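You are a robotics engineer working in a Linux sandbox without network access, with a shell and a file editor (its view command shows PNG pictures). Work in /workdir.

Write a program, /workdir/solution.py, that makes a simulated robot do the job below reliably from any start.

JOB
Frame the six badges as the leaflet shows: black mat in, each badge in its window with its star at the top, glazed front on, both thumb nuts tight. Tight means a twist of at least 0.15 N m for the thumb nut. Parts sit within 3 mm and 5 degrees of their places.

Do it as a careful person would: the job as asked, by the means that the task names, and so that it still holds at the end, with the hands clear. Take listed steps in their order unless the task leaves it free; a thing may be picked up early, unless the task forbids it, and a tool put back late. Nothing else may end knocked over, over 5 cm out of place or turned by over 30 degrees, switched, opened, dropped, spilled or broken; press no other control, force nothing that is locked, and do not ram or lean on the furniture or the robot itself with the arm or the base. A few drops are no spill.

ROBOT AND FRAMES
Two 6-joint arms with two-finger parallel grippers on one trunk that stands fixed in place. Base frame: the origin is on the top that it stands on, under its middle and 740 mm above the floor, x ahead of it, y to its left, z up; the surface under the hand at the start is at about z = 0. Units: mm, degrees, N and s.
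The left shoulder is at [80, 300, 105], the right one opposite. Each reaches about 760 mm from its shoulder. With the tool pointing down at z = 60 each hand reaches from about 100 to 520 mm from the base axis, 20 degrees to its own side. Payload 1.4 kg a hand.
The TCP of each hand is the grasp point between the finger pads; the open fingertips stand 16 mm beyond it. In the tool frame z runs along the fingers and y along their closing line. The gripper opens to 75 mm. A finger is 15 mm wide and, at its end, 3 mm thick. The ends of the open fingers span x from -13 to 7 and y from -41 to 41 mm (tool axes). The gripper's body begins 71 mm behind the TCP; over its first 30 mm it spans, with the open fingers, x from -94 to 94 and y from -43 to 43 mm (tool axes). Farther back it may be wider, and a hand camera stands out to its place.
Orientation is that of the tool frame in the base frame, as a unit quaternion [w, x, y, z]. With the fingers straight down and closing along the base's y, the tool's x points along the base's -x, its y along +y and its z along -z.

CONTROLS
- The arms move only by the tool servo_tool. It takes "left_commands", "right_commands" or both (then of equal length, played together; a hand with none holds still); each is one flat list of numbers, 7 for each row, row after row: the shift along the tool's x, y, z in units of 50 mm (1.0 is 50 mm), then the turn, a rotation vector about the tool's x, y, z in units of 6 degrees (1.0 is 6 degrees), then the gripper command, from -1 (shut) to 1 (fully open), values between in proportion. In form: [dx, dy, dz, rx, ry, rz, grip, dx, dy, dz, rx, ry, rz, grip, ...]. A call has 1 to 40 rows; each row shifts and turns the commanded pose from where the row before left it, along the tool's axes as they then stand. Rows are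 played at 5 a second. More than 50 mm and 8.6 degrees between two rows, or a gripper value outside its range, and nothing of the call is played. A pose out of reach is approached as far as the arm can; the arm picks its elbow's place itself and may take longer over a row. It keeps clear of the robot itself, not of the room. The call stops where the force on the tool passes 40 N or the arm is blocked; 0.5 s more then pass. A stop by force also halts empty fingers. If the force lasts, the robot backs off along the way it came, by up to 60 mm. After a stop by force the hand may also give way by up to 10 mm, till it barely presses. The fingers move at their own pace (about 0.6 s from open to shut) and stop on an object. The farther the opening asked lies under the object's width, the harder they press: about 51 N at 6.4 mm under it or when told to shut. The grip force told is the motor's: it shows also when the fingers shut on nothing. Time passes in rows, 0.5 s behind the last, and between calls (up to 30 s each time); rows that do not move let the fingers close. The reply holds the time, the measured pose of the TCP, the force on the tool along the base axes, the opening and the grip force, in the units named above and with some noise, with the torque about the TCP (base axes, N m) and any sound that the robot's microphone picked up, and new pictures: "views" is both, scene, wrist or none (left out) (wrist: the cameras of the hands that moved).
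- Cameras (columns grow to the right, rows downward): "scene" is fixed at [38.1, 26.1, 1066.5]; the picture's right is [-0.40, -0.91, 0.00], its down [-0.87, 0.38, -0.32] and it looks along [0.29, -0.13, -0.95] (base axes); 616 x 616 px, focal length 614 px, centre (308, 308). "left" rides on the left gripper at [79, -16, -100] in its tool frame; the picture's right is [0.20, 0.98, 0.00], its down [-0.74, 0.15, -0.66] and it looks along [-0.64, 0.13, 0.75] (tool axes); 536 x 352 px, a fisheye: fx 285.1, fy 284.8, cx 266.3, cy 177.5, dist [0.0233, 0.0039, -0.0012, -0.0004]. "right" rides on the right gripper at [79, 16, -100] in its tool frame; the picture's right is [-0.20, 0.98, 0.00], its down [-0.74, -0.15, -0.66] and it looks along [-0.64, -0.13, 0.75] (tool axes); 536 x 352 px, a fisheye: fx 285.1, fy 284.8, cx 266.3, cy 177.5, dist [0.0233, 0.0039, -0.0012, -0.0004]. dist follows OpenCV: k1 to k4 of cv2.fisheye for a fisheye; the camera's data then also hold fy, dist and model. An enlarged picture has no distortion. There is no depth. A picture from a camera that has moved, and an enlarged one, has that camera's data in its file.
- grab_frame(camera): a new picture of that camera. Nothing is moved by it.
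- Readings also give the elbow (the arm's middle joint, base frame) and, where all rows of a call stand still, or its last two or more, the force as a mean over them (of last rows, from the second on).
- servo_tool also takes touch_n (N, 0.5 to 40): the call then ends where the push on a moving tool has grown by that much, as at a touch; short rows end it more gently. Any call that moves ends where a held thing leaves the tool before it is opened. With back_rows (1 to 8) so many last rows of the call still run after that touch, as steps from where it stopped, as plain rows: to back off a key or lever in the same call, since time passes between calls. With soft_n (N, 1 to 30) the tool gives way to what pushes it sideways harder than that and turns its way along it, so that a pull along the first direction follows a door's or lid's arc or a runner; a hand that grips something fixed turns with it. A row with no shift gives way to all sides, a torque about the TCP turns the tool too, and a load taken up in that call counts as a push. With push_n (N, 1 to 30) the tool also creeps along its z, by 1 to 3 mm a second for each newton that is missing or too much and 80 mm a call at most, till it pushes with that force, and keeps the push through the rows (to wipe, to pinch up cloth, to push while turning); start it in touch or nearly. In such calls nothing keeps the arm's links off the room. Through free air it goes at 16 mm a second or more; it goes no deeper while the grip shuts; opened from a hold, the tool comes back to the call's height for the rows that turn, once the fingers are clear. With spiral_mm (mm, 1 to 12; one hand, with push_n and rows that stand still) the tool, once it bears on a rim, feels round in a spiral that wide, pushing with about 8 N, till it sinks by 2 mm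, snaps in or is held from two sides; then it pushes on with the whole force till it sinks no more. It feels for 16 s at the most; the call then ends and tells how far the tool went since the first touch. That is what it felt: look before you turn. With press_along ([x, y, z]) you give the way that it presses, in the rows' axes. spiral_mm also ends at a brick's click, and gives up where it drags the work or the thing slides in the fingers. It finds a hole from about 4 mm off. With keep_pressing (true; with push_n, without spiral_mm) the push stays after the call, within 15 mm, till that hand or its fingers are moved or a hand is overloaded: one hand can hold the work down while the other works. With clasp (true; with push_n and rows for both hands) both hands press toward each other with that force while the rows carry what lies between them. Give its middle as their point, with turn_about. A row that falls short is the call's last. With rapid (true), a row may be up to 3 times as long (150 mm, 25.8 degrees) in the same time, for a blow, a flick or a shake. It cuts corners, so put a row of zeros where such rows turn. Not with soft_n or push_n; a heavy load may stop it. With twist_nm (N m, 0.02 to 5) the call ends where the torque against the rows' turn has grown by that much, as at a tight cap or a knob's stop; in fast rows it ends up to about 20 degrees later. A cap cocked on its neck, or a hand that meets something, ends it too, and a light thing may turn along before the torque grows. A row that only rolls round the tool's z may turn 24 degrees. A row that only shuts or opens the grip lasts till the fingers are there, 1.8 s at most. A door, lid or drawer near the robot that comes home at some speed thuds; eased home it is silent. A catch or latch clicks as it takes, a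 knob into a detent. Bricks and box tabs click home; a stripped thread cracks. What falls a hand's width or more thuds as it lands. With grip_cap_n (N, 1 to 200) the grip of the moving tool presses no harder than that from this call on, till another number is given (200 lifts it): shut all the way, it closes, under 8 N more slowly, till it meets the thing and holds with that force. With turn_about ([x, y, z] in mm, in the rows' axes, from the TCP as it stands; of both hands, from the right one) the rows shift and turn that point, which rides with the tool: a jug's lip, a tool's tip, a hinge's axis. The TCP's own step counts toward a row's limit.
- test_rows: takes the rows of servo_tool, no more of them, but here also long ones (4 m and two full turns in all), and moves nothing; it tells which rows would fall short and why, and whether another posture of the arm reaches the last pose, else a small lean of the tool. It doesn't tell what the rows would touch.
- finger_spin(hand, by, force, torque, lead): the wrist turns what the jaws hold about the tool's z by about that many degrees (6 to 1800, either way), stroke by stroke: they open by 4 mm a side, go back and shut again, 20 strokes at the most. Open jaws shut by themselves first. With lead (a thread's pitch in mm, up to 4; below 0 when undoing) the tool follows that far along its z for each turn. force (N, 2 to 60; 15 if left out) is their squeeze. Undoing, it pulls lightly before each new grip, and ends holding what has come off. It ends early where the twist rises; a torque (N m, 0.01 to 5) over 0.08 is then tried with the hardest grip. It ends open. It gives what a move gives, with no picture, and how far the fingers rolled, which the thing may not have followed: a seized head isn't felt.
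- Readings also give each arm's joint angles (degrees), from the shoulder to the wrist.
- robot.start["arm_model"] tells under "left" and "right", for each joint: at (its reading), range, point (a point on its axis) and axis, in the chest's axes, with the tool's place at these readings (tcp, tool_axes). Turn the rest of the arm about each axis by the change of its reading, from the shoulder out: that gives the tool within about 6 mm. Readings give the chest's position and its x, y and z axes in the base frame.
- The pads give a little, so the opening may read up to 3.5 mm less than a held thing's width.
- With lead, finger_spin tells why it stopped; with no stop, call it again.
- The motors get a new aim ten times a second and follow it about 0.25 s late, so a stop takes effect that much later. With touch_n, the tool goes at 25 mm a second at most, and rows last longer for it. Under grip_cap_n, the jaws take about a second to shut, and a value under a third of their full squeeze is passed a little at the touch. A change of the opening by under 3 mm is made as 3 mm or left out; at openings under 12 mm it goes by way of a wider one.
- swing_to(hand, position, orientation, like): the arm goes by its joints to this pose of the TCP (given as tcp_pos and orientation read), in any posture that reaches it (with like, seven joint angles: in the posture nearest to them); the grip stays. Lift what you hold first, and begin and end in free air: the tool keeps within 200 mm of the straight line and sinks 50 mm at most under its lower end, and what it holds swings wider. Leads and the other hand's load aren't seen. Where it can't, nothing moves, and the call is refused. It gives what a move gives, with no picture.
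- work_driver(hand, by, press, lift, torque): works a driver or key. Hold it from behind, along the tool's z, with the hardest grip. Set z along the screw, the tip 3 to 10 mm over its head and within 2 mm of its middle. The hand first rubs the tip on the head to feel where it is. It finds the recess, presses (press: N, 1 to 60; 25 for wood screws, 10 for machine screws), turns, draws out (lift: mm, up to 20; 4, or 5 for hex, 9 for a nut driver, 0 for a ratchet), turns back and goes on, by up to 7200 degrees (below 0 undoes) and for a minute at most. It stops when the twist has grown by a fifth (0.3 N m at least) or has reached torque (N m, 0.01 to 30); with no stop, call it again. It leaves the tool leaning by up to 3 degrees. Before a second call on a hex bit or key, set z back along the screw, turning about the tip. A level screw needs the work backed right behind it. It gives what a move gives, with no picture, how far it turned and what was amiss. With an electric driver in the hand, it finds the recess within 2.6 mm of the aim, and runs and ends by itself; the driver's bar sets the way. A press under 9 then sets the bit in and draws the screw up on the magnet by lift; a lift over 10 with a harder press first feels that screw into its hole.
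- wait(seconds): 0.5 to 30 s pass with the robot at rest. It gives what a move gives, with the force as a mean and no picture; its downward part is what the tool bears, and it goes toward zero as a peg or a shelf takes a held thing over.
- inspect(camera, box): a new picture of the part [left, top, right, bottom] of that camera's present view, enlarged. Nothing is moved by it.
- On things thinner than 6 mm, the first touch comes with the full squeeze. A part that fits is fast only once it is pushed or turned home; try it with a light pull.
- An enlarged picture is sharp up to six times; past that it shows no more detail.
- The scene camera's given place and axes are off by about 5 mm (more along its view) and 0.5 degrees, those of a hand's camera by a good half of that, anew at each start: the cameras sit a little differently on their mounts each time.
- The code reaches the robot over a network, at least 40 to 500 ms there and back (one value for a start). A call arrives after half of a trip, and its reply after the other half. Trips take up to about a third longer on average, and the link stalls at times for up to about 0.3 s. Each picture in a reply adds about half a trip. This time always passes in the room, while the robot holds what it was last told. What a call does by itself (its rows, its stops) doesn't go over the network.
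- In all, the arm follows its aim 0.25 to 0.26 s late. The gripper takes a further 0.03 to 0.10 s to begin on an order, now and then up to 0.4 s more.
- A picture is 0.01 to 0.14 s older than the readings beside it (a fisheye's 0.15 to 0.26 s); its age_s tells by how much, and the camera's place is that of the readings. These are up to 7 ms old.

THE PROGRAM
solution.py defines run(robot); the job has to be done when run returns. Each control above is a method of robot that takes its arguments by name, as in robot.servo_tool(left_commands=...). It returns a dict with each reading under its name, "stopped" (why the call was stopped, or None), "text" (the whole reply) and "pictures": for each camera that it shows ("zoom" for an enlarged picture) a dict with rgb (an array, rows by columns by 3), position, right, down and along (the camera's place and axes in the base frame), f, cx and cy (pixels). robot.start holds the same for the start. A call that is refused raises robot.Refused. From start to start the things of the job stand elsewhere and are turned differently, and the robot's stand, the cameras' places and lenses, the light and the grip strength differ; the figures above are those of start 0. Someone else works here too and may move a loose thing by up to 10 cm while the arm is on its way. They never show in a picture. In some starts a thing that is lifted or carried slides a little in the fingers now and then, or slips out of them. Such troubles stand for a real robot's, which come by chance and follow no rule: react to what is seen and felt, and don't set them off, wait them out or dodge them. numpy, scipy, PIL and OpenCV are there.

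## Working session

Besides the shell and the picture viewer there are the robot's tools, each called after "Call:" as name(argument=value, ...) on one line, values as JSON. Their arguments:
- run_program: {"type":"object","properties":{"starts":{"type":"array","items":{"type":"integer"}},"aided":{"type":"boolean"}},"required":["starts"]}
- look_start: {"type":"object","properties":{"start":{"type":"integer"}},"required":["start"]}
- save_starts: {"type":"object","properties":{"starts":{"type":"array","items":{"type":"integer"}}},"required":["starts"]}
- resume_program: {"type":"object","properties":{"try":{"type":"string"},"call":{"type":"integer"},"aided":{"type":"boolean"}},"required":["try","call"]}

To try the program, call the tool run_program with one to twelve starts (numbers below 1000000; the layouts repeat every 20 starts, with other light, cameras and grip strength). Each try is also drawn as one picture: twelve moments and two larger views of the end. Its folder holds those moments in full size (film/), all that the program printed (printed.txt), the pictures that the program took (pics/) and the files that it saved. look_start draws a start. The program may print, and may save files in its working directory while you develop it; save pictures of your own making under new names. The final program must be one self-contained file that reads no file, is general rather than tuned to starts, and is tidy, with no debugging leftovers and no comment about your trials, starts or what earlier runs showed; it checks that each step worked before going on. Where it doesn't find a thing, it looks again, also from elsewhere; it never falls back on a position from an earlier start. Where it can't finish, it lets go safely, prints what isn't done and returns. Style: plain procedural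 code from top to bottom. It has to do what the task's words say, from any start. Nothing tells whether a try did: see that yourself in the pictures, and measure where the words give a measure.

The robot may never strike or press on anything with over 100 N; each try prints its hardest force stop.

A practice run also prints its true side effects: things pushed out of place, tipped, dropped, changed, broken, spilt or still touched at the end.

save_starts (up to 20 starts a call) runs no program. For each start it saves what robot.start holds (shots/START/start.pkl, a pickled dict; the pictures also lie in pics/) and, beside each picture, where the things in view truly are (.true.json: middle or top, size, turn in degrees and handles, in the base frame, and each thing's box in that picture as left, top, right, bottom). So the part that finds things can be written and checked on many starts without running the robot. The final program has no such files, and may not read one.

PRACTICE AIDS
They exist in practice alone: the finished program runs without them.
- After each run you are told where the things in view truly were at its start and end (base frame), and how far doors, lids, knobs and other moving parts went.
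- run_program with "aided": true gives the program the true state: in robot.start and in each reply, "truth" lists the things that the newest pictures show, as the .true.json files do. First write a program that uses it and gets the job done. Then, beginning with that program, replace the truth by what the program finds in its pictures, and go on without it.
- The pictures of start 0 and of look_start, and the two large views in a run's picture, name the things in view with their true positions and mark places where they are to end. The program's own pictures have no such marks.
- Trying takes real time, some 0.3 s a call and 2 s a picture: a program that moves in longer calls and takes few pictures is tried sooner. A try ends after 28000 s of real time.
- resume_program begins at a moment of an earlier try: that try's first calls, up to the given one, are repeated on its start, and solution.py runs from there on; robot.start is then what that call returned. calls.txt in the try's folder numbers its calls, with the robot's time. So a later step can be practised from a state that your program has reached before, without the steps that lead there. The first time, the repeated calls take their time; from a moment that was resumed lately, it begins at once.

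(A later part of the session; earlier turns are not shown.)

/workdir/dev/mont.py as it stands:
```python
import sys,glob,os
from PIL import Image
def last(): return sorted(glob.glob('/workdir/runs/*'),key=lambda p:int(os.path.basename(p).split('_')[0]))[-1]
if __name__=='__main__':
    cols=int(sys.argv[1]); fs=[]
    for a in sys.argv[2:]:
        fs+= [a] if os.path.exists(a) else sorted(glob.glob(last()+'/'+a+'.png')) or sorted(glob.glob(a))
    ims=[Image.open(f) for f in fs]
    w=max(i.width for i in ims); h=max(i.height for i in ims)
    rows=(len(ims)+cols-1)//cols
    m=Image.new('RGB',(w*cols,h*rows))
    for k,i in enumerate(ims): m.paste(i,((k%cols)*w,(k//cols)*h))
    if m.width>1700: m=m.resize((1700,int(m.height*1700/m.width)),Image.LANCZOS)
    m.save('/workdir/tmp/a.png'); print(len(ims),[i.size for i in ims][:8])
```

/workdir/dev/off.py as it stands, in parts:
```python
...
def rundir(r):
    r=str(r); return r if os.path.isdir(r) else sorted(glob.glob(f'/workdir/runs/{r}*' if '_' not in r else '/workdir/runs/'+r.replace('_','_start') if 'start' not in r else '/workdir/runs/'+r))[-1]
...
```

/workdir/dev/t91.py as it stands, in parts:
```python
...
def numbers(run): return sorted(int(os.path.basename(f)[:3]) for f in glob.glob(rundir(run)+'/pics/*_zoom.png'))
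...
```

Call:
run_program(starts=[252,253,254,255,256,257,258,259,260,261,262,263])

```text
start 252: the program ran to its end; ended at 1428 s after 608 calls; force stops 0; side effects: none; picture: runs/060_start252/film.png
truly, at the start (base frame, mm): window mat middle [459.0, -202.0, 21.0], turned -90.0 degrees; glazed front middle [439.0, 318.0, 27.0], turned -90.0 degrees; red souvenir badge middle [275.0, -202.0, 20.0], turned -55.0 degrees; yellow souvenir badge middle [345.0, -272.0, 20.0], turned -140.0 degrees; green souvenir badge middle [275.0, -132.0, 20.0], turned -70.0 degrees; blue souvenir badge middle [345.0, -132.0, 20.0], turned -115.0 degrees; purple souvenir badge middle [275.0, -272.0, 20.0], turned -30.0 degrees; orange souvenir badge middle [345.0, -202.0, 20.0], turned -130.0 degrees; thumb nut middle [292.0, 275.0, 16.0], turned -90.0 degrees; thumb nut middle [292.0, 355.0, 16.0], turned -90.0 degrees; badge frame work board middle [387.0, 60.0, 10.0], turned -90.0 degrees; shadow box middle [342.0, 60.0, 30.0], turned -90.0 degrees; badge frame leaflet middle [642.0, 60.0, 133.0], turned -90.0 degrees
truly, at the end (base frame, mm): window mat middle [343.0, 60.0, 17.0], turned -91.0 degrees; glazed front middle [343.0, 59.0, 34.0], turned -91.0 degrees; red souvenir badge middle [375.0, 120.0, 19.0], turned -91.0 degrees; yellow souvenir badge middle [374.0, 59.0, 19.0], turned -91.0 degrees; green souvenir badge middle [372.0, -1.0, 19.0], turned -92.0 degrees; blue souvenir badge middle [312.0, 121.0, 19.0], turned -91.0 degrees; purple souvenir badge middle [311.0, 60.0, 19.0], turned -91.0 degrees; orange souvenir badge middle [311.0, 0.0, 19.0], turned -92.0 degrees; thumb nut middle [341.0, -45.0, 49.0], turned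 -93.0 degrees; thumb nut middle [343.0, 165.0, 49.0], turned -35.0 degrees; shadow box middle [342.0, 60.0, 30.0], turned -91.0 degrees; badge frame work board middle [387.0, 60.0, 10.0], turned -90.0 degrees
The badges are framed.

start 253: the program ran to its end; ended at 1182 s after 539 calls; force stops 0; side effects: none; picture: runs/060_start253/film.png
truly, at the start (base frame, mm): window mat middle [409.0, -202.0, 21.0], turned -90.0 degrees; glazed front middle [389.0, 318.0, 27.0], turned -90.0 degrees; red souvenir badge middle [225.0, -202.0, 20.0], turned -55.0 degrees; yellow souvenir badge middle [295.0, -272.0, 20.0], turned -140.0 degrees; green souvenir badge middle [225.0, -132.0, 20.0], turned -70.0 degrees; blue souvenir badge middle [295.0, -132.0, 20.0], turned -115.0 degrees; purple souvenir badge middle [225.0, -272.0, 20.0], turned -30.0 degrees; orange souvenir badge middle [295.0, -202.0, 20.0], turned -130.0 degrees; thumb nut middle [242.0, 275.0, 16.0], turned -90.0 degrees; thumb nut middle [242.0, 355.0, 16.0], turned -90.0 degrees; badge frame work board middle [337.0, 60.0, 10.0], turned -90.0 degrees; shadow box middle [292.0, 60.0, 30.0], turned -90.0 degrees; badge frame leaflet middle [592.0, 60.0, 133.0], turned -90.0 degrees
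truly, at the end (base frame, mm): window mat middle [292.0, 60.0, 17.0], turned -91.0 degrees; glazed front middle [292.0, 59.0, 34.0], turned -91.0 degrees; red souvenir badge middle [324.0, 121.0, 19.0], turned -91.0 degrees; yellow souvenir badge middle [323.0, 59.0, 19.0], turned -91.0 degrees; green souvenir badge middle [323.0, -1.0, 19.0], turned -92.0 degrees; blue souvenir badge middle [262.0, 122.0, 19.0], turned -91.0 degrees; purple souvenir badge middle [261.0, 61.0, 19.0], turned -91.0 degrees; orange souvenir badge middle [260.0, -1.0, 19.0], turned -91.0 degrees; thumb nut middle [293.0, 164.0, 49.0], turned -17.0 degrees; thumb nut middle [291.0, -46.0, 49.0], turned -107.0 degrees; shadow box middle [292.0, 59.0, 30.0], turned -91.0 degrees; badge frame work board middle [337.0, 60.0, 10.0], turned -90.0 degrees; badge frame leaflet middle [592.0, 60.0, 133.0], turned -90.0 degrees
Trouble: a move was stopped: stopped in row 24 (left hand): the held thing left the tool; the commanded pose is now the measured one.
The badges are framed.

start 254: the program ran to its end; ended at 1392 s after 563 calls; force stops 0; side effects: none; picture: runs/060_start254/film.png
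truly, at the start (base frame, mm): window mat middle [459.0, -202.0, 21.0], turned -90.0 degrees; glazed front middle [439.0, 318.0, 27.0], turned -90.0 degrees; red souvenir badge middle [275.0, -202.0, 20.0], turned -55.0 degrees; yellow souvenir badge middle [345.0, -272.0, 20.0], turned -140.0 degrees; green souvenir badge middle [275.0, -132.0, 20.0], turned -70.0 degrees; blue souvenir badge middle [345.0, -132.0, 20.0], turned -115.0 degrees; purple souvenir badge middle [275.0, -272.0, 20.0], turned -30.0 degrees; orange souvenir badge middle [345.0, -202.0, 20.0], turned -130.0 degrees; thumb nut middle [292.0, 275.0, 16.0], turned -90.0 degrees; thumb nut middle [292.0, 355.0, 16.0], turned -90.0 degrees; badge frame work board middle [387.0, 60.0, 10.0], turned -90.0 degrees; shadow box middle [342.0, 60.0, 30.0], turned -90.0 degrees; badge frame leaflet middle [642.0, 60.0, 133.0], turned -90.0 degrees
truly, at the end (base frame, mm): window mat middle [343.0, 59.0, 17.0], turned -91.0 degrees; glazed front middle [343.0, 59.0, 34.0], turned -90.0 degrees; red souvenir badge middle [375.0, 120.0, 19.0], turned -91.0 degrees; yellow souvenir badge middle [374.0, 58.0, 19.0], turned -89.0 degrees; green souvenir badge middle [373.0, -2.0, 19.0], turned -90.0 degrees; blue souvenir badge middle [313.0, 120.0, 19.0], turned -91.0 degrees; purple souvenir badge middle [312.0, 60.0, 19.0], turned -90.0 degrees; orange souvenir badge middle [312.0, -1.0, 19.0], turned -91.0 degrees; thumb nut middle [343.0, 164.0, 49.0], turned -14.0 degrees; thumb nut middle [342.0, -46.0, 49.0], turned -112.0 degrees; shadow box middle [343.0, 59.0, 30.0], turned -90.0 degrees; badge frame work board middle [387.0, 60.0, 10.0], turned -90.0 degrees
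The badges are framed.

start 255: the program ran to its end; ended at 1561 s after 606 calls; force stops 0; side effects: none; picture: runs/060_start255/film.png
truly, at the start (base frame, mm): window mat middle [459.0, -202.0, 21.0], turned -90.0 degrees; glazed front middle [439.0, 318.0, 27.0], turned -90.0 degrees; red souvenir badge middle [275.0, -202.0, 20.0], turned -55.0 degrees; yellow souvenir badge middle [345.0, -272.0, 20.0], turned -140.0 degrees; green souvenir badge middle [275.0, -132.0, 20.0], turned -70.0 degrees; blue souvenir badge middle [345.0, -132.0, 20.0], turned -115.0 degrees; purple souvenir badge middle [275.0, -272.0, 20.0], turned -30.0 degrees; orange souvenir badge middle [345.0, -202.0, 20.0], turned -130.0 degrees; thumb nut middle [292.0, 275.0, 16.0], turned -90.0 degrees; thumb nut middle [292.0, 355.0, 16.0], turned -90.0 degrees; badge frame work board middle [387.0, 60.0, 10.0], turned -90.0 degrees; shadow box middle [342.0, 60.0, 30.0], turned -90.0 degrees; badge frame leaflet middle [642.0, 60.0, 133.0], turned -90.0 degrees
truly, at the end (base frame, mm): window mat middle [343.0, 59.0, 17.0], turned -90.0 degrees; glazed front middle [343.0, 58.0, 34.0], turned -90.0 degrees; red souvenir badge middle [375.0, 120.0, 19.0], turned -90.0 degrees; yellow souvenir badge middle [374.0, 59.0, 19.0], turned -90.0 degrees; green souvenir badge middle [373.0, -2.0, 19.0], turned -91.0 degrees; blue souvenir badge middle [313.0, 121.0, 19.0], turned -91.0 degrees; purple souvenir badge middle [311.0, 59.0, 19.0], turned -90.0 degrees; orange souvenir badge middle [312.0, -1.0, 19.0], turned -91.0 degrees; thumb nut middle [342.0, -46.0, 49.0], turned 175.0 degrees; thumb nut middle [343.0, 164.0, 49.0], turned -33.0 degrees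; shadow box middle [343.0, 59.0, 30.0], turned -90.0 degrees; badge frame work board middle [387.0, 60.0, 10.0], turned -90.0 degrees
Trouble: a move was stopped: stopped in row 11 (right hand): the held thing left the tool; the commanded pose is now the measured one.
Trouble: a move was stopped: stopped in row 6 (left hand): the held thing left the tool; the commanded pose is now the measured one.
The badges are framed.

start 256: the program ran to its end; ended at 1407 s after 539 calls; force stops 0; side effects: none; picture: runs/060_start256/film.png
truly, at the start (base frame, mm): window mat middle [459.0, -202.0, 21.0], turned -90.0 degrees; glazed front middle [439.0, 318.0, 27.0], turned -90.0 degrees; red souvenir badge middle [275.0, -202.0, 20.0], turned -55.0 degrees; yellow souvenir badge middle [345.0, -272.0, 20.0], turned -140.0 degrees; green souvenir badge middle [275.0, -132.0, 20.0], turned -70.0 degrees; blue souvenir badge middle [345.0, -132.0, 20.0], turned -115.0 degrees; purple souvenir badge middle [275.0, -272.0, 20.0], turned -30.0 degrees; orange souvenir badge middle [345.0, -202.0, 20.0], turned -130.0 degrees; thumb nut middle [292.0, 275.0, 16.0], turned -90.0 degrees; thumb nut middle [292.0, 355.0, 16.0], turned -90.0 degrees; badge frame work board middle [387.0, 60.0, 10.0], turned -90.0 degrees; shadow box middle [342.0, 60.0, 30.0], turned -90.0 degrees; badge frame leaflet middle [642.0, 60.0, 133.0], turned -90.0 degrees
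truly, at the end (base frame, mm): window mat middle [341.0, 59.0, 17.0], turned -91.0 degrees; glazed front middle [343.0, 59.0, 34.0], turned -90.0 degrees; red souvenir badge middle [373.0, 120.0, 19.0], turned -91.0 degrees; yellow souvenir badge middle [371.0, 59.0, 19.0], turned -91.0 degrees; green souvenir badge middle [372.0, -1.0, 19.0], turned -91.0 degrees; blue souvenir badge middle [310.0, 121.0, 19.0], turned -91.0 degrees; purple souvenir badge middle [311.0, 60.0, 19.0], turned -91.0 degrees; orange souvenir badge middle [310.0, -1.0, 19.0], turned -91.0 degrees; thumb nut middle [341.0, -46.0, 49.0], turned -71.0 degrees; thumb nut middle [343.0, 164.0, 49.0], turned -12.0 degrees; shadow box middle [342.0, 59.0, 30.0], turned -91.0 degrees; badge frame work board middle [387.0, 59.0, 10.0], turned -90.0 degrees
The badges are framed.

start 257: the program ran to its end; ended at 1191 s after 544 calls; force stops 0; side effects: none; picture: runs/060_start257/film.png
truly, at the start (base frame, mm): window mat middle [459.0, -202.0, 21.0], turned -90.0 degrees; glazed front middle [439.0, 318.0, 27.0], turned -90.0 degrees; red souvenir badge middle [275.0, -202.0, 20.0], turned -55.0 degrees; yellow souvenir badge middle [345.0, -272.0, 20.0], turned -140.0 degrees; green souvenir badge middle [275.0, -132.0, 20.0], turned -70.0 degrees; blue souvenir badge middle [345.0, -132.0, 20.0], turned -115.0 degrees; purple souvenir badge middle [275.0, -272.0, 20.0], turned -30.0 degrees; orange souvenir badge middle [345.0, -202.0, 20.0], turned -130.0 degrees; thumb nut middle [292.0, 275.0, 16.0], turned -90.0 degrees; thumb nut middle [292.0, 355.0, 16.0], turned -90.0 degrees; badge frame work board middle [387.0, 60.0, 10.0], turned -90.0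 degrees; shadow box middle [342.0, 60.0, 30.0], turned -90.0 degrees; badge frame leaflet middle [642.0, 60.0, 133.0], turned -90.0 degrees
truly, at the end (base frame, mm): window mat middle [342.0, 60.0, 17.0], turned -91.0 degrees; glazed front middle [342.0, 59.0, 34.0], turned -91.0 degrees; red souvenir badge middle [373.0, 122.0, 19.0], turned -91.0 degrees; yellow souvenir badge middle [373.0, 61.0, 19.0], turned -91.0 degrees; green souvenir badge middle [373.0, -1.0, 19.0], turned -91.0 degrees; blue souvenir badge middle [311.0, 122.0, 19.0], turned -91.0 degrees; purple souvenir badge middle [310.0, 60.0, 19.0], turned -91.0 degrees; orange souvenir badge middle [311.0, 0.0, 19.0], turned -91.0 degrees; thumb nut middle [341.0, -45.0, 49.0], turned -71.0 degrees; thumb nut middle [344.0, 165.0, 49.0], turned -33.0 degrees; shadow box middle [342.0, 60.0, 30.0], turned -91.0 degrees; badge frame work board middle [387.0, 60.0, 10.0], turned -90.0 degrees
The badges are framed.

start 258: the program ran to its end; ended at 1674 s after 693 calls; force stops 0; side effects: none; picture: runs/060_start258/film.png
truly, at the start (base frame, mm): window mat middle [459.0, -202.0, 21.0], turned -90.0 degrees; glazed front middle [439.0, 318.0, 27.0], turned -90.0 degrees; red souvenir badge middle [275.0, -202.0, 20.0], turned -55.0 degrees; yellow souvenir badge middle [345.0, -272.0, 20.0], turned -140.0 degrees; green souvenir badge middle [275.0, -132.0, 20.0], turned -70.0 degrees; blue souvenir badge middle [345.0, -132.0, 20.0], turned -115.0 degrees; purple souvenir badge middle [275.0, -272.0, 20.0], turned -30.0 degrees; orange souvenir badge middle [345.0, -202.0, 20.0], turned -130.0 degrees; thumb nut middle [292.0, 275.0, 16.0], turned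 -90.0 degrees; thumb nut middle [292.0, 355.0, 16.0], turned -90.0 degrees; badge frame work board middle [387.0, 60.0, 10.0], turned -90.0 degrees; shadow box middle [342.0, 60.0, 30.0], turned -90.0 degrees; badge frame leaflet middle [642.0, 60.0, 133.0], turned -90.0 degrees
truly, at the end (base frame, mm): window mat middle [343.0, 60.0, 17.0], turned -91.0 degrees; glazed front middle [343.0, 59.0, 34.0], turned -91.0 degrees; red souvenir badge middle [374.0, 120.0, 19.0], turned -91.0 degrees; yellow souvenir badge middle [374.0, 59.0, 19.0], turned -92.0 degrees; green souvenir badge middle [373.0, -1.0, 19.0], turned -91.0 degrees; blue souvenir badge middle [313.0, 122.0, 19.0], turned -91.0 degrees; purple souvenir badge middle [312.0, 60.0, 19.0], turned -91.0 degrees; orange souvenir badge middle [311.0, -1.0, 19.0], turned -91.0 degrees; thumb nut middle [344.0, 164.0, 49.0], turned -18.0 degrees; thumb nut middle [341.0, -46.0, 49.0], turned -98.0 degrees; shadow box middle [342.0, 59.0, 30.0], turned -91.0 degrees; badge frame work board middle [387.0, 60.0, 10.0], turned -90.0 degrees
Trouble: something is in the way of the right hand.
The badges are framed.

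start 259: the program ran to its end; ended at 1350 s after 609 calls; force stops 0; side effects: none; picture: runs/060_start259/film.png
truly, at the start (base frame, mm): window mat middle [459.0, -202.0, 21.0], turned -90.0 degrees; glazed front middle [439.0, 318.0, 27.0], turned -90.0 degrees; red souvenir badge middle [275.0, -202.0, 20.0], turned -55.0 degrees; yellow souvenir badge middle [345.0, -272.0, 20.0], turned -140.0 degrees; green souvenir badge middle [275.0, -132.0, 20.0], turned -70.0 degrees; blue souvenir badge middle [345.0, -132.0, 20.0], turned -115.0 degrees; purple souvenir badge middle [275.0, -272.0, 20.0], turned -30.0 degrees; orange souvenir badge middle [345.0, -202.0, 20.0], turned -130.0 degrees; thumb nut middle [292.0, 275.0, 16.0], turned -90.0 degrees; thumb nut middle [292.0, 355.0, 16.0], turned -90.0 degrees; badge frame work board middle [387.0, 60.0, 10.0], turned -90.0 degrees; shadow box middle [342.0, 60.0, 30.0], turned -90.0 degrees; badge frame leaflet middle [642.0, 60.0, 133.0], turned -90.0 degrees
truly, at the end (base frame, mm): window mat middle [342.0, 59.0, 17.0], turned -90.0 degrees; glazed front middle [343.0, 58.0, 34.0], turned -90.0 degrees; red souvenir badge middle [373.0, 119.0, 19.0], turned -92.0 degrees; yellow souvenir badge middle [373.0, 58.0, 19.0], turned -90.0 degrees; green souvenir badge middle [373.0, -3.0, 19.0], turned -92.0 degrees; blue souvenir badge middle [311.0, 120.0, 19.0], turned -91.0 degrees; purple souvenir badge middle [311.0, 60.0, 19.0], turned -92.0 degrees; orange souvenir badge middle [311.0, -2.0, 19.0], turned -90.0 degrees; thumb nut middle [343.0, 164.0, 49.0], turned -15.0 degrees; thumb nut middle [342.0, -46.0, 49.0], turned 151.0 degrees; shadow box middle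 [343.0, 59.0, 30.0], turned -90.0 degrees; badge frame work board middle [387.0, 60.0, 10.0], turned -90.0 degrees
Trouble: a move was stopped: stopped in row 5 (left hand): the held thing left the tool; the commanded pose is now the measured one.
Trouble: the right nut is not on its stud.
The badges are framed.

start 260: the program ran to its end; ended at 1400 s after 606 calls; force stops 0; side effects: none; picture: runs/060_start260/film.png
truly, at the start (base frame, mm): window mat middle [459.0, -252.0, 21.0], turned -90.0 degrees; glazed front middle [439.0, 268.0, 27.0], turned -90.0 degrees; red souvenir badge middle [275.0, -252.0, 20.0], turned -55.0 degrees; yellow souvenir badge middle [345.0, -322.0, 20.0], turned -140.0 degrees; green souvenir badge middle [275.0, -182.0, 20.0], turned -70.0 degrees; blue souvenir badge middle [345.0, -182.0, 20.0], turned -115.0 degrees; purple souvenir badge middle [275.0, -322.0, 20.0], turned -30.0 degrees; orange souvenir badge middle [345.0, -252.0, 20.0], turned -130.0 degrees; thumb nut middle [292.0, 225.0, 16.0], turned -90.0 degrees; thumb nut middle [292.0, 305.0, 16.0], turned -90.0 degrees; badge frame work board middle [387.0, 10.0, 10.0], turned -90.0 degrees; shadow box middle [342.0, 10.0, 30.0], turned -90.0 degrees; badge frame leaflet middle [647.0, 21.0, 133.0], turned -89.0 degrees
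truly, at the end (base frame, mm): window mat middle [343.0, 9.0, 17.0], turned -91.0 degrees; glazed front middle [343.0, 9.0, 34.0], turned -90.0 degrees; red souvenir badge middle [374.0, 69.0, 19.0], turned -90.0 degrees; yellow souvenir badge middle [373.0, 8.0, 19.0], turned -90.0 degrees; green souvenir badge middle [373.0, -52.0, 19.0], turned -91.0 degrees; blue souvenir badge middle [313.0, 70.0, 19.0], turned -90.0 degrees; purple souvenir badge middle [311.0, 10.0, 19.0], turned -91.0 degrees; orange souvenir badge middle [311.0, -52.0, 19.0], turned -91.0 degrees; thumb nut middle [341.0, -96.0, 49.0], turned -54.0 degrees; thumb nut middle [343.0, 114.0, 49.0], turned -70.0 degrees; shadow box middle [342.0, 9.0, 30.0], turned -91.0 degrees; badge frame work board middle [387.0, 10.0, 10.0], turned -90.0 degrees
Trouble: a move was stopped: stopped in row 5 (right hand): the held thing left the tool; the commanded pose is now the measured one.
Trouble: a move was stopped: stopped in row 4 (left hand): the held thing left the tool; the commanded pose is now the measured one.
The badges are framed.

start 261: the program ran to its end; ended at 1356 s after 630 calls; force stops 0; side effects: none; picture: runs/060_start261/film.png
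truly, at the start (base frame, mm): window mat middle [409.0, -252.0, 21.0], turned -90.0 degrees; glazed front middle [389.0, 268.0, 27.0], turned -90.0 degrees; red souvenir badge middle [225.0, -252.0, 20.0], turned -55.0 degrees; yellow souvenir badge middle [295.0, -322.0, 20.0], turned -140.0 degrees; green souvenir badge middle [225.0, -182.0, 20.0], turned -70.0 degrees; blue souvenir badge middle [295.0, -182.0, 20.0], turned -115.0 degrees; purple souvenir badge middle [225.0, -322.0, 20.0], turned -30.0 degrees; orange souvenir badge middle [295.0, -252.0, 20.0], turned -130.0 degrees; thumb nut middle [242.0, 225.0, 16.0], turned -90.0 degrees; thumb nut middle [242.0, 305.0, 16.0], turned -90.0 degrees; badge frame work board middle [337.0, 10.0, 10.0], turned -90.0 degrees; shadow box middle [292.0, 10.0, 30.0], turned -90.0 degrees; badge frame leaflet middle [597.0, 37.0, 133.0], turned -91.0 degrees
truly, at the end (base frame, mm): window mat middle [291.0, 10.0, 17.0], turned -91.0 degrees; glazed front middle [292.0, 9.0, 34.0], turned -91.0 degrees; red souvenir badge middle [323.0, 71.0, 19.0], turned -91.0 degrees; yellow souvenir badge middle [323.0, 9.0, 19.0], turned -92.0 degrees; green souvenir badge middle [321.0, -51.0, 19.0], turned -90.0 degrees; blue souvenir badge middle [261.0, 72.0, 19.0], turned -91.0 degrees; purple souvenir badge middle [261.0, 10.0, 19.0], turned -90.0 degrees; orange souvenir badge middle [260.0, -51.0, 19.0], turned -91.0 degrees; thumb nut middle [290.0, -95.0, 49.0], turned 40.0 degrees; thumb nut middle [293.0, 115.0, 49.0], turned -37.0 degrees; lanyard peg middle [130.0, 727.0, 32.0], turned -90.0 degrees; lanyard peg middle [80.0, 727.0, 32.0], turned -90.0 degrees; drying block middle [105.0, 752.0, 8.0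], turned -90.0 degrees; lanyard peg middle [130.0, 777.0, 32.0], turned -90.0 degrees; shadow box middle [292.0, 10.0, 30.0], turned -91.0 degrees; badge frame work board middle [337.0, 10.0, 10.0], turned -90.0 degrees
Trouble: a move was stopped: stopped in row 4 (right hand): the held thing left the tool; the commanded pose is now the measured one.
Trouble: the right nut is not on its stud.
The badges are framed.

start 262: the program ran to its end; ended at 1338 s after 585 calls; force stops 0; side effects: none; picture: runs/060_start262/film.png
truly, at the start (base frame, mm): window mat middle [459.0, -202.0, 21.0], turned -90.0 degrees; glazed front middle [439.0, 318.0, 27.0], turned -90.0 degrees; red souvenir badge middle [275.0, -202.0, 20.0], turned -55.0 degrees; yellow souvenir badge middle [345.0, -272.0, 20.0], turned -140.0 degrees; green souvenir badge middle [275.0, -132.0, 20.0], turned -70.0 degrees; blue souvenir badge middle [345.0, -132.0, 20.0], turned -115.0 degrees; purple souvenir badge middle [275.0, -272.0, 20.0], turned -30.0 degrees; orange souvenir badge middle [345.0, -202.0, 20.0], turned -130.0 degrees; thumb nut middle [292.0, 275.0, 16.0], turned -90.0 degrees; thumb nut middle [292.0, 355.0, 16.0], turned -90.0 degrees; badge frame work board middle [387.0, 60.0, 10.0], turned -90.0 degrees; shadow box middle [342.0, 60.0, 30.0], turned -90.0 degrees; badge frame leaflet middle [649.0, 7.0, 133.0], turned -90.0 degrees
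truly, at the end (base frame, mm): window mat middle [342.0, 60.0, 17.0], turned -91.0 degrees; glazed front middle [343.0, 59.0, 34.0], turned -91.0 degrees; red souvenir badge middle [374.0, 120.0, 19.0], turned -91.0 degrees; blue souvenir badge middle [312.0, 121.0, 19.0], turned -91.0 degrees; purple souvenir badge middle [311.0, 61.0, 19.0], turned -91.0 degrees; thumb nut middle [341.0, -45.0, 49.0], turned -71.0 degrees; thumb nut middle [343.0, 165.0, 49.0], turned -34.0 degrees; shadow box middle [342.0, 60.0, 30.0], turned -91.0 degrees; badge frame work board middle [387.0, 60.0, 10.0], turned -90.0 degrees
The badges are framed.

start 263: the program ran to its end; ended at 1487 s after 583 calls; force stops 0; side effects: none; picture: runs/060_start263/film.png
truly, at the start (base frame, mm): window mat middle [459.0, -102.0, 21.0], turned -90.0 degrees; glazed front middle [439.0, 418.0, 27.0], turned -90.0 degrees; red souvenir badge middle [275.0, -102.0, 20.0], turned -55.0 degrees; yellow souvenir badge middle [345.0, -172.0, 20.0], turned -140.0 degrees; green souvenir badge middle [275.0, -32.0, 20.0], turned -70.0 degrees; blue souvenir badge middle [345.0, -32.0, 20.0], turned -115.0 degrees; purple souvenir badge middle [275.0, -172.0, 20.0], turned -30.0 degrees; orange souvenir badge middle [345.0, -102.0, 20.0], turned -130.0 degrees; thumb nut middle [292.0, 375.0, 16.0], turned -90.0 degrees; thumb nut middle [292.0, 455.0, 16.0], turned -90.0 degrees; badge frame work board middle [387.0, 160.0, 10.0], turned -90.0 degrees; shadow box middle [342.0, 160.0, 30.0], turned -90.0 degrees; badge frame leaflet middle [644.0, 150.0, 133.0], turned -91.0 degrees
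truly, at the end (base frame, mm): window mat middle [342.0, 160.0, 17.0], turned -91.0 degrees; glazed front middle [342.0, 159.0, 34.0], turned -91.0 degrees; red souvenir badge middle [373.0, 220.0, 19.0], turned -90.0 degrees; yellow souvenir badge middle [373.0, 160.0, 19.0], turned -90.0 degrees; green souvenir badge middle [372.0, 98.0, 19.0], turned -91.0 degrees; blue souvenir badge middle [312.0, 221.0, 19.0], turned -91.0 degrees; purple souvenir badge middle [311.0, 161.0, 19.0], turned -90.0 degrees; orange souvenir badge middle [310.0, 99.0, 19.0], turned -91.0 degrees; thumb nut middle [343.0, 265.0, 49.0], turned -17.0 degrees; thumb nut middle [340.0, 55.0, 49.0], turned -83.0 degrees; shadow box middle [342.0, 160.0, 30.0], turned -91.0 degrees; badge frame work board middle [387.0, 160.0, 10.0], turned -90.0 degrees; badge frame leaflet middle [644.0, 150.0, 133.0], turned -91.0 degrees
The badges are framed.
```

View /workdir/runs/060_start262/film.png

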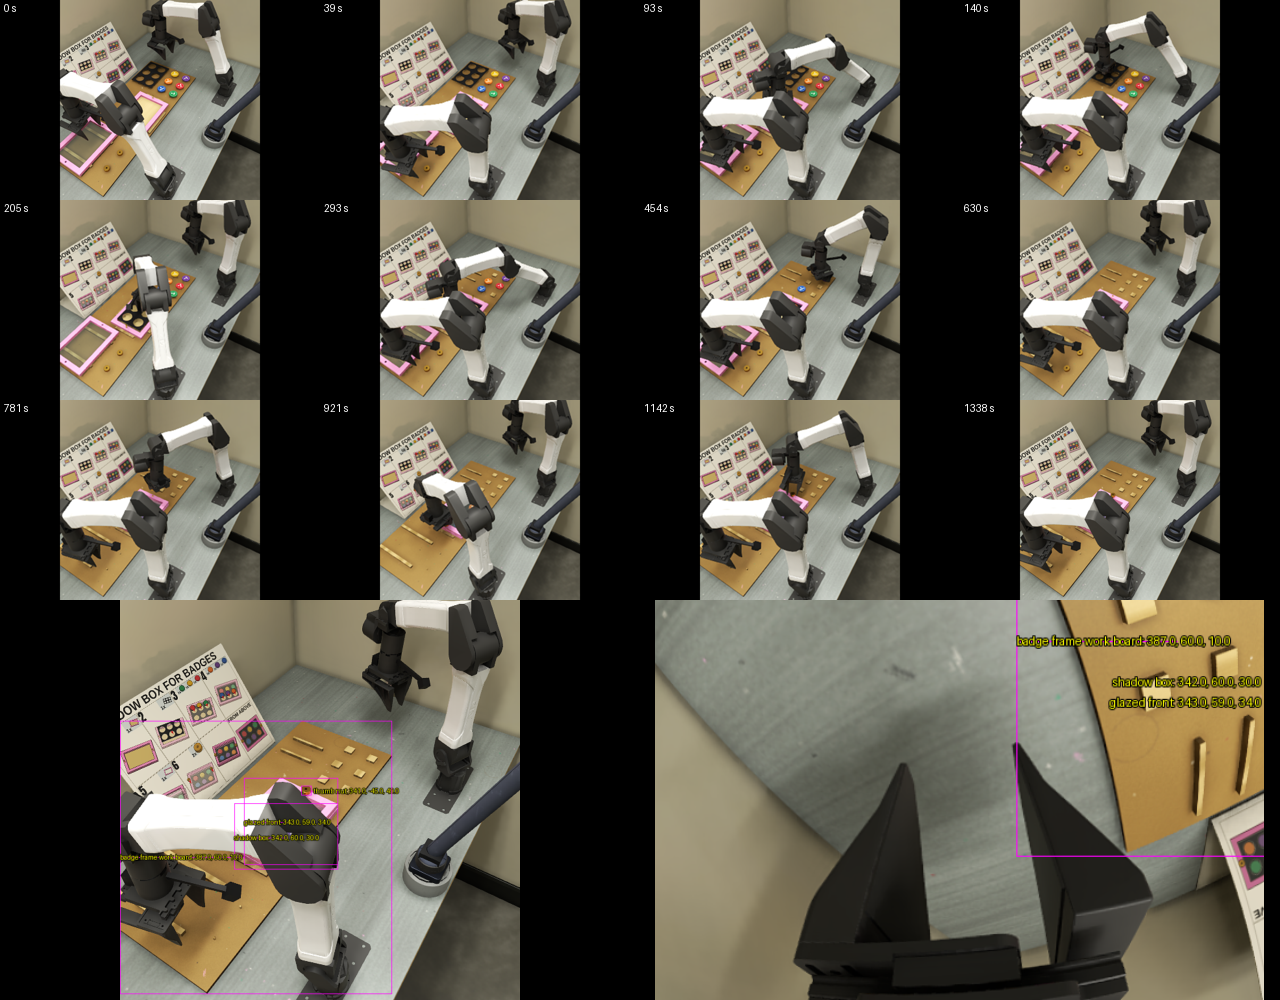

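```bash
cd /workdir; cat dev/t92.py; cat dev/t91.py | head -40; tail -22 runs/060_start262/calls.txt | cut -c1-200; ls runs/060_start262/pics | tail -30
```

```text
"badge yaws against the front in the wide pictures of a plain run: t92.py RUN x,y first last"
import sys; sys.path.insert(0,'/workdir/dev')
from t91 import *
def front_in(p,centre):
    best=(None,0)
    for g in candidates(p,'front',np.r_[centre,42],60,1)+[pose((*centre,42))]:
        T,s=measure([p],'front',pose(g[:3,3],(0,0,wrapped(yaw_of(g),180))),(30,30,15,4,4,6),12)
        if s>best[1]: best=T,s
    return best
def badge_yaws(p,F):
    out={}
    for k,(x,y) in WINDOWS.items():
        g=F@pose((x,y,-15-13+8))
        if face(p,g,disc_points(16,2))[1].mean()<.6: continue
        T,s=measure([p],'ring',g,(4,4,2,.5,.5,6),4); _,turn,m=read_badge(p,T)
        if min(s,m)<.35: continue
        T,s=fit([p],'badge',T@pose(turn=(0,0,turn)),(4,4,2,.5,.5,6),.8)
        out[k]=float(wrapped(yaw_of(inverse(F)@T)))
    return out
if __name__=='__main__':
    run=sys.argv[1]; centre=[float(v) for v in sys.argv[2].split(',')]; lo,hi=int(sys.argv[3]),int(sys.argv[4])
    calls=[int(l.split()[0]) for l in open(rundir(run)+'/calls.txt') if 'inspect' in l]
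    for n,c in zip(numbers(run),calls):
        if lo<=c<=hi:
            p=plain(run,n)
            if p['f']>700 or p['position'][2]>500: continue
            F,s=front_in(p,centre)
            if s<.6: continue
            y=badge_yaws(p,F)
            print(n,c,f'q {s:.2f}',' '.join(f'{k[:3]} {y[k]:5.1f}' if k in y else ' '*9 for k in WINDOWS),flush=True)
"badge yaws (relative to the grid of their centres) in the wide pictures of a plain run: t91.py RUN first last"
import sys; sys.path.insert(0,'/workdir/dev')
from off import *
def plain(run,n):
    f=f'{rundir(run)}/pics/{n:03d}_zoom'
    p=json.load(open(f+'.json')); p['rgb']=np.array(Image.open(f+'.png').convert('RGB'))
    p['pose']=camera_pose(p); p['free']=np.pad(np.ones(np.array(p['rgb'].shape[:2])-8,np.float32),4)
    p['colour']=cv2.GaussianBlur(p['rgb'].astype(np.float32),(0,0),.7); return p
def numbers(run): return sorted(int(os.path.basename(f)[:3]) for f in glob.glob(rundir(run)+'/pics/*_zoom.png'))
def yaws(p,centre):
    found=[]
    for h in (23,):
        for g in candidates(p,'badge',np.r_[centre,h],110,8):
            T,s=fit([p],'ring',g,(20,20,12,3,3,6),3)
            if s<.45: continue
            name,turn,m=read_badge(p,T)
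            if m<.35: continue
            T,s=fit([p],'badge',T@pose(turn=(0,0,turn)),(4,4,3,3,3,6),.8)
            found.append(T)
    if len(found)<3: return None
    # common frame: mean of the badges' rotations, refined on the grid of centres
    R=Rotation.from_matrix([T[:3,:3] for T in found]).mean().as_matrix()
    F=np.eye(4); F[:3,:3]=R; F[:3,3]=found[0][:3,3]
    P=np.array([carry(inverse(F),T[:3,3])[:2] for T in found])
    cell=np.round(P/[62,61]); cell-=cell.min(0)
    if cell[:,0].max()!=1 or cell[:,1].max()!=2: return None
    G=cell*[62,61]-[31,61]; a=P-P.mean(0); b=G-G.mean(0)
    rot=np.degrees(np.arctan2((b[:,0]*a[:,1]-b[:,1]*a[:,0]).sum(),(a*b).sum()))
    names={v:k for k,v in WINDOWS.items()}
    return {names[tuple(int(x) for x in g)]:round(float(wrapped(yaw_of(inverse(F)@T)-rot)),1) for g,T in zip(G,found)}
if __name__=='__main__':
    run=sys.argv[1]; lo,hi=int(sys.argv[2]),int(sys.argv[3]); centre=[float(v) for v in sys.argv[4].split(',')]
    for n in numbers(run):
        if lo<=n<=hi:
            p=plain(run,n)
            if p['f']>900: continue
            y=yaws(p,centre)
            if y: print(n,round(p['f']),' '.join(f'{k[:3]} {y[k]:5.1f}' if k in y else ' '*9 for k in WINDOWS),flush=True)
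564 1296.7 s servo_tool
565 1298.0 s servo_tool
566 1305.1 s servo_tool
567 1305.3 s inspect
568 1305.6 s inspect
569 1308.4 s servo_tool
570 1310.9 s servo_tool
571 1312.6 s servo_tool
572 1314.0 s servo_tool
573 1315.3 s servo_tool
574 1316.6 s servo_tool
575 1323.5 s servo_tool
576 1328.8 s servo_tool
577 1329.0 s inspect
578 1329.4 s inspect
579 1329.7 s inspect
580 1330.0 s inspect
581 1330.4 s inspect
582 1330.7 s inspect
583 1331.1 s inspect
584 1332.9 s wait
585 1338.2 s servo_tool
603_zoom.json
603_zoom.png
604_zoom.json
604_zoom.png
610_zoom.json
610_zoom.png
611_zoom.json
611_zoom.png
618_zoom.json
618_zoom.png
619_zoom.json
619_zoom.png
626_zoom.json
626_zoom.png
627_zoom.json
627_zoom.png
636_zoom.json
636_zoom.png
637_zoom.json
637_zoom.png
638_zoom.json
638_zoom.png
639_zoom.json
639_zoom.png
640_zoom.json
640_zoom.png
641_zoom.json
641_zoom.png
642_zoom.json
642_zoom.png
```

```bash
cd /workdir && grep -n "in the way" -B12 -A6 src/b_motion.py | head -80; head -c 1500 runs/060_start258/calls.txt; ls runs/060_start258
```

```text
127-    arm = arms[hand]
128-    joints = solve_leaning(hand, goal, 3.0)
129-    down = np.linalg.solve(chain(hand, joints + arm["offsets"])[1], [0, 0, -1, 0, 0, 0])
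130-    back = np.where(np.abs(down) > 0.02, np.sign(down), 1) * [0.8, 0.6, 0.7, 0.7, 0.8, 1.0]
131-    blocked = 0
132-    for attempt in range(tries):
133-        end = joints if attempt < 2 else (joints + arm["joints"]) / 2
134-        path = line(hand, tool(hand), tool(hand, end - back), 8)
135-        expect_free(follow(hand, path + [end - back * share for share in (1, 0.9, 0.7, 0.5, 0.3, 0.15, 0.05, 0)]))
136-        error = difference(tool(hand, joints), tool(hand))
137-        blocked = blocked + 1 if attempt > 0 and error[2] < -3.5 else 0
138-        if blocked > 1:
139:            raise RuntimeError(f"something is in the way of the {hand} hand")
140-        if np.hypot(np.linalg.norm(error[:2]), lever * np.radians(error[5])) < within and abs(error[2]) < within + 1.2:
141-            break
142-    return error
143-
144-
145-def sink(hand, height, stride=2.0, **options):
1 2.5 s servo_tool
2 4.7 s servo_tool
3 7.0 s servo_tool
4 9.3 s servo_tool
5 11.6 s servo_tool
6 13.9 s servo_tool
7 16.3 s servo_tool
8 18.6 s servo_tool
9 19.7 s servo_tool
10 22.2 s servo_tool
11 24.5 s servo_tool
12 26.9 s servo_tool
13 29.2 s servo_tool
14 31.5 s servo_tool
15 33.8 s servo_tool
16 36.1 s servo_tool
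17 38.4 s servo_tool
18 39.5 s servo_tool
19 39.7 s inspect
20 45.0 s servo_tool
21 45.2 s inspect
22 47.7 s servo_tool
23 47.9 s inspect
24 48.2 s inspect
25 53.0 s servo_tool
26 53.1 s inspect
27 53.5 s inspect
28 62.3 s servo_tool
29 62.5 s inspect
30 68.1 s servo_tool
31 68.3 s inspect
32 71.4 s servo_tool
33 71.6 s inspect
34 76.6 s servo_tool
35 81.6 s servo_tool
36 81.8 s inspect
37 82.1 s inspect
38 86.7 s servo_tool
39 86.9 s inspect
40 87.2 s inspect
41 95.7 s servo_tool
42 95.9 s inspect
43 101.1 s servo_tool
44 101.2 s inspect
45 104.7 s servo_tool
46 104.9 s inspect
47 110.8 s servo_tool
48 111.0 s inspect
49 115.6 s servo_tool
50 115.8 s inspect
51 118.4 s servo_tool
52 123.2 s servo_tool
53 123.3 s inspect
54 127.1 s servo_tool
55 129.8 s servo_tool
56 130.0 s inspect
57 132.2 s servo_tool
58 134.5 s servo_tool
59 136.2 s servo_tool
60 140.8 s servo_tool
61 143.5 s servo_tool
62 146.2 s servo_tool
63 146.4 s inspect
64 149.2 s servo_tool
65 149.4 s inspect
66 152.1 s servo_tool
67 154.6 s servo_tool
68 157.1 s servo_tool
69 159.6 s servo_tool
70 161.8 s servo_tool
71 163.1 s servo_tool
72 164.9 s servo_tool
73 167.1 s servo_tool
74 167.3 s inspcalls.txt
film
film.png
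pics
printed.txt
solution.py
```

```bash
cd /workdir && python3 dev/t92.py 060_start262 342,60 570 585; python3 dev/mont.py 4 runs/060_start262/pics/63[6-9]_zoom.png runs/060_start262/pics/64[0-2]_zoom.png
```

```text
636 577 q 0.78 gre  -0.9 yel  -0.5 red   0.2 ora  -1.1 pur  -0.2 blu  -0.3
7 [(536, 536), (536, 536), (536, 536), (536, 536), (536, 536), (536, 536), (536, 536)]
```

View /workdir/tmp/a.png

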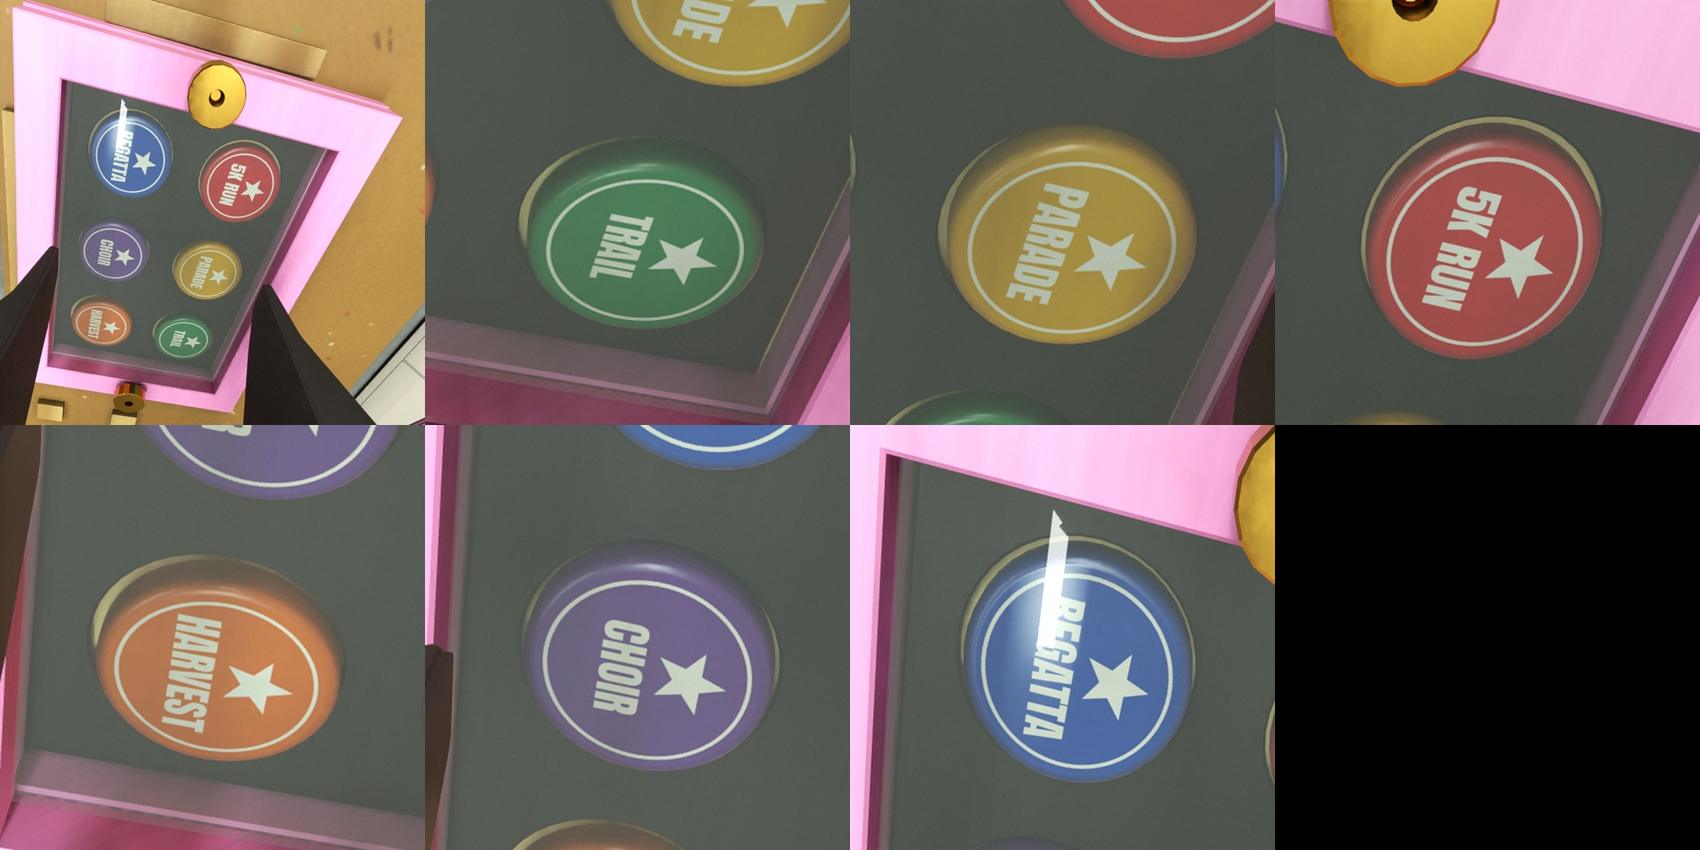

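```bash
cd /workdir && grep -n "wait" runs/060_start258/calls.txt; grep -n "wait" runs/060_start262/calls.txt; cat runs/060_start258/printed.txt; cat dev/mont.py
```

```text
102:102 229.5 s wait
635:635 1517.8 s wait
692:692 1668.0 s wait
79:79 176.0 s wait
584:584 1332.9 s wait
Trouble: something is in the way of the right hand.
The badges are framed.
import sys,glob,os
from PIL import Image
def last(): return sorted(glob.glob('/workdir/runs/*'),key=lambda p:int(os.path.basename(p).split('_')[0]))[-1]
if __name__=='__main__':
    cols=int(sys.argv[1]); fs=[]
    for a in sys.argv[2:]:
        fs+= [a] if os.path.exists(a) else sorted(glob.glob(last()+'/'+a+'.png')) or sorted(glob.glob(a))
    ims=[Image.open(f) for f in fs]
    w=max(i.width for i in ims); h=max(i.height for i in ims)
    rows=(len(ims)+cols-1)//cols
    m=Image.new('RGB',(w*cols,h*rows))
    for k,i in enumerate(ims): m.paste(i,((k%cols)*w,(k//cols)*h))
    if m.width>1700: m=m.resize((1700,int(m.height*1700/m.width)),Image.LANCZOS)
    m.save('/workdir/tmp/a.png'); print(len(ims),[i.size for i in ims][:8])
```

```bash
cd /workdir && sed -n 612,650p runs/060_start258/calls.txt | tr '\n' ';'; echo; python3 - <<'E'
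import sys; sys.path.insert(0,'dev')
from t91 import *
run='060_start258'
calls=[int(l.split()[0]) for l in open(rundir(run)+'/calls.txt') if 'inspect' in l]
print([(n,c) for n,c in zip(numbers(run),calls) if 610<c<660])
E
ls runs/060_start258/film
```

```text
612 1439.3 s inspect;613 1442.1 s servo_tool;614 1444.3 s servo_tool;615 1454.1 s servo_tool;616 1455.4 s servo_tool;617 1463.3 s servo_tool;618 1463.5 s inspect;619 1463.9 s inspect;620 1466.7 s servo_tool;621 1469.1 s servo_tool;622 1478.5 s servo_tool;623 1479.9 s servo_tool;624 1487.9 s servo_tool;625 1488.0 s inspect;626 1488.4 s inspect;627 1491.2 s servo_tool;628 1493.7 s servo_tool;629 1496.1 s servo_tool;630 1506.2 s servo_tool;631 1507.5 s servo_tool;632 1515.5 s servo_tool;633 1515.7 s inspect;634 1516.0 s inspect;635 1517.8 s wait;636 1519.1 s servo_tool;637 1526.4 s servo_tool;638 1530.2 s servo_tool;639 1530.4 s inspect;640 1535.2 s servo_tool;641 1542.1 s servo_tool;642 1542.3 s inspect;643 1542.6 s inspect;644 1545.7 s servo_tool;645 1548.2 s servo_tool;646 1549.9 s servo_tool;647 1560.0 s servo_tool;648 1561.3 s servo_tool;649 1569.2 s servo_tool;650 1569.4 s inspect;
[(673, 611), (674, 612), (680, 618), (681, 619), (687, 625), (688, 626), (696, 633), (697, 634), (702, 639), (705, 642), (706, 643), (713, 650), (714, 651), (722, 658), (723, 659)]
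00_0s.png
01_53s.png
02_96s.png
03_162s.png
04_254s.png
05_393s.png
06_547s.png
07_749s.png
08_931s.png
09_1155s.png
10_1362s.png
11_1674s.png
```

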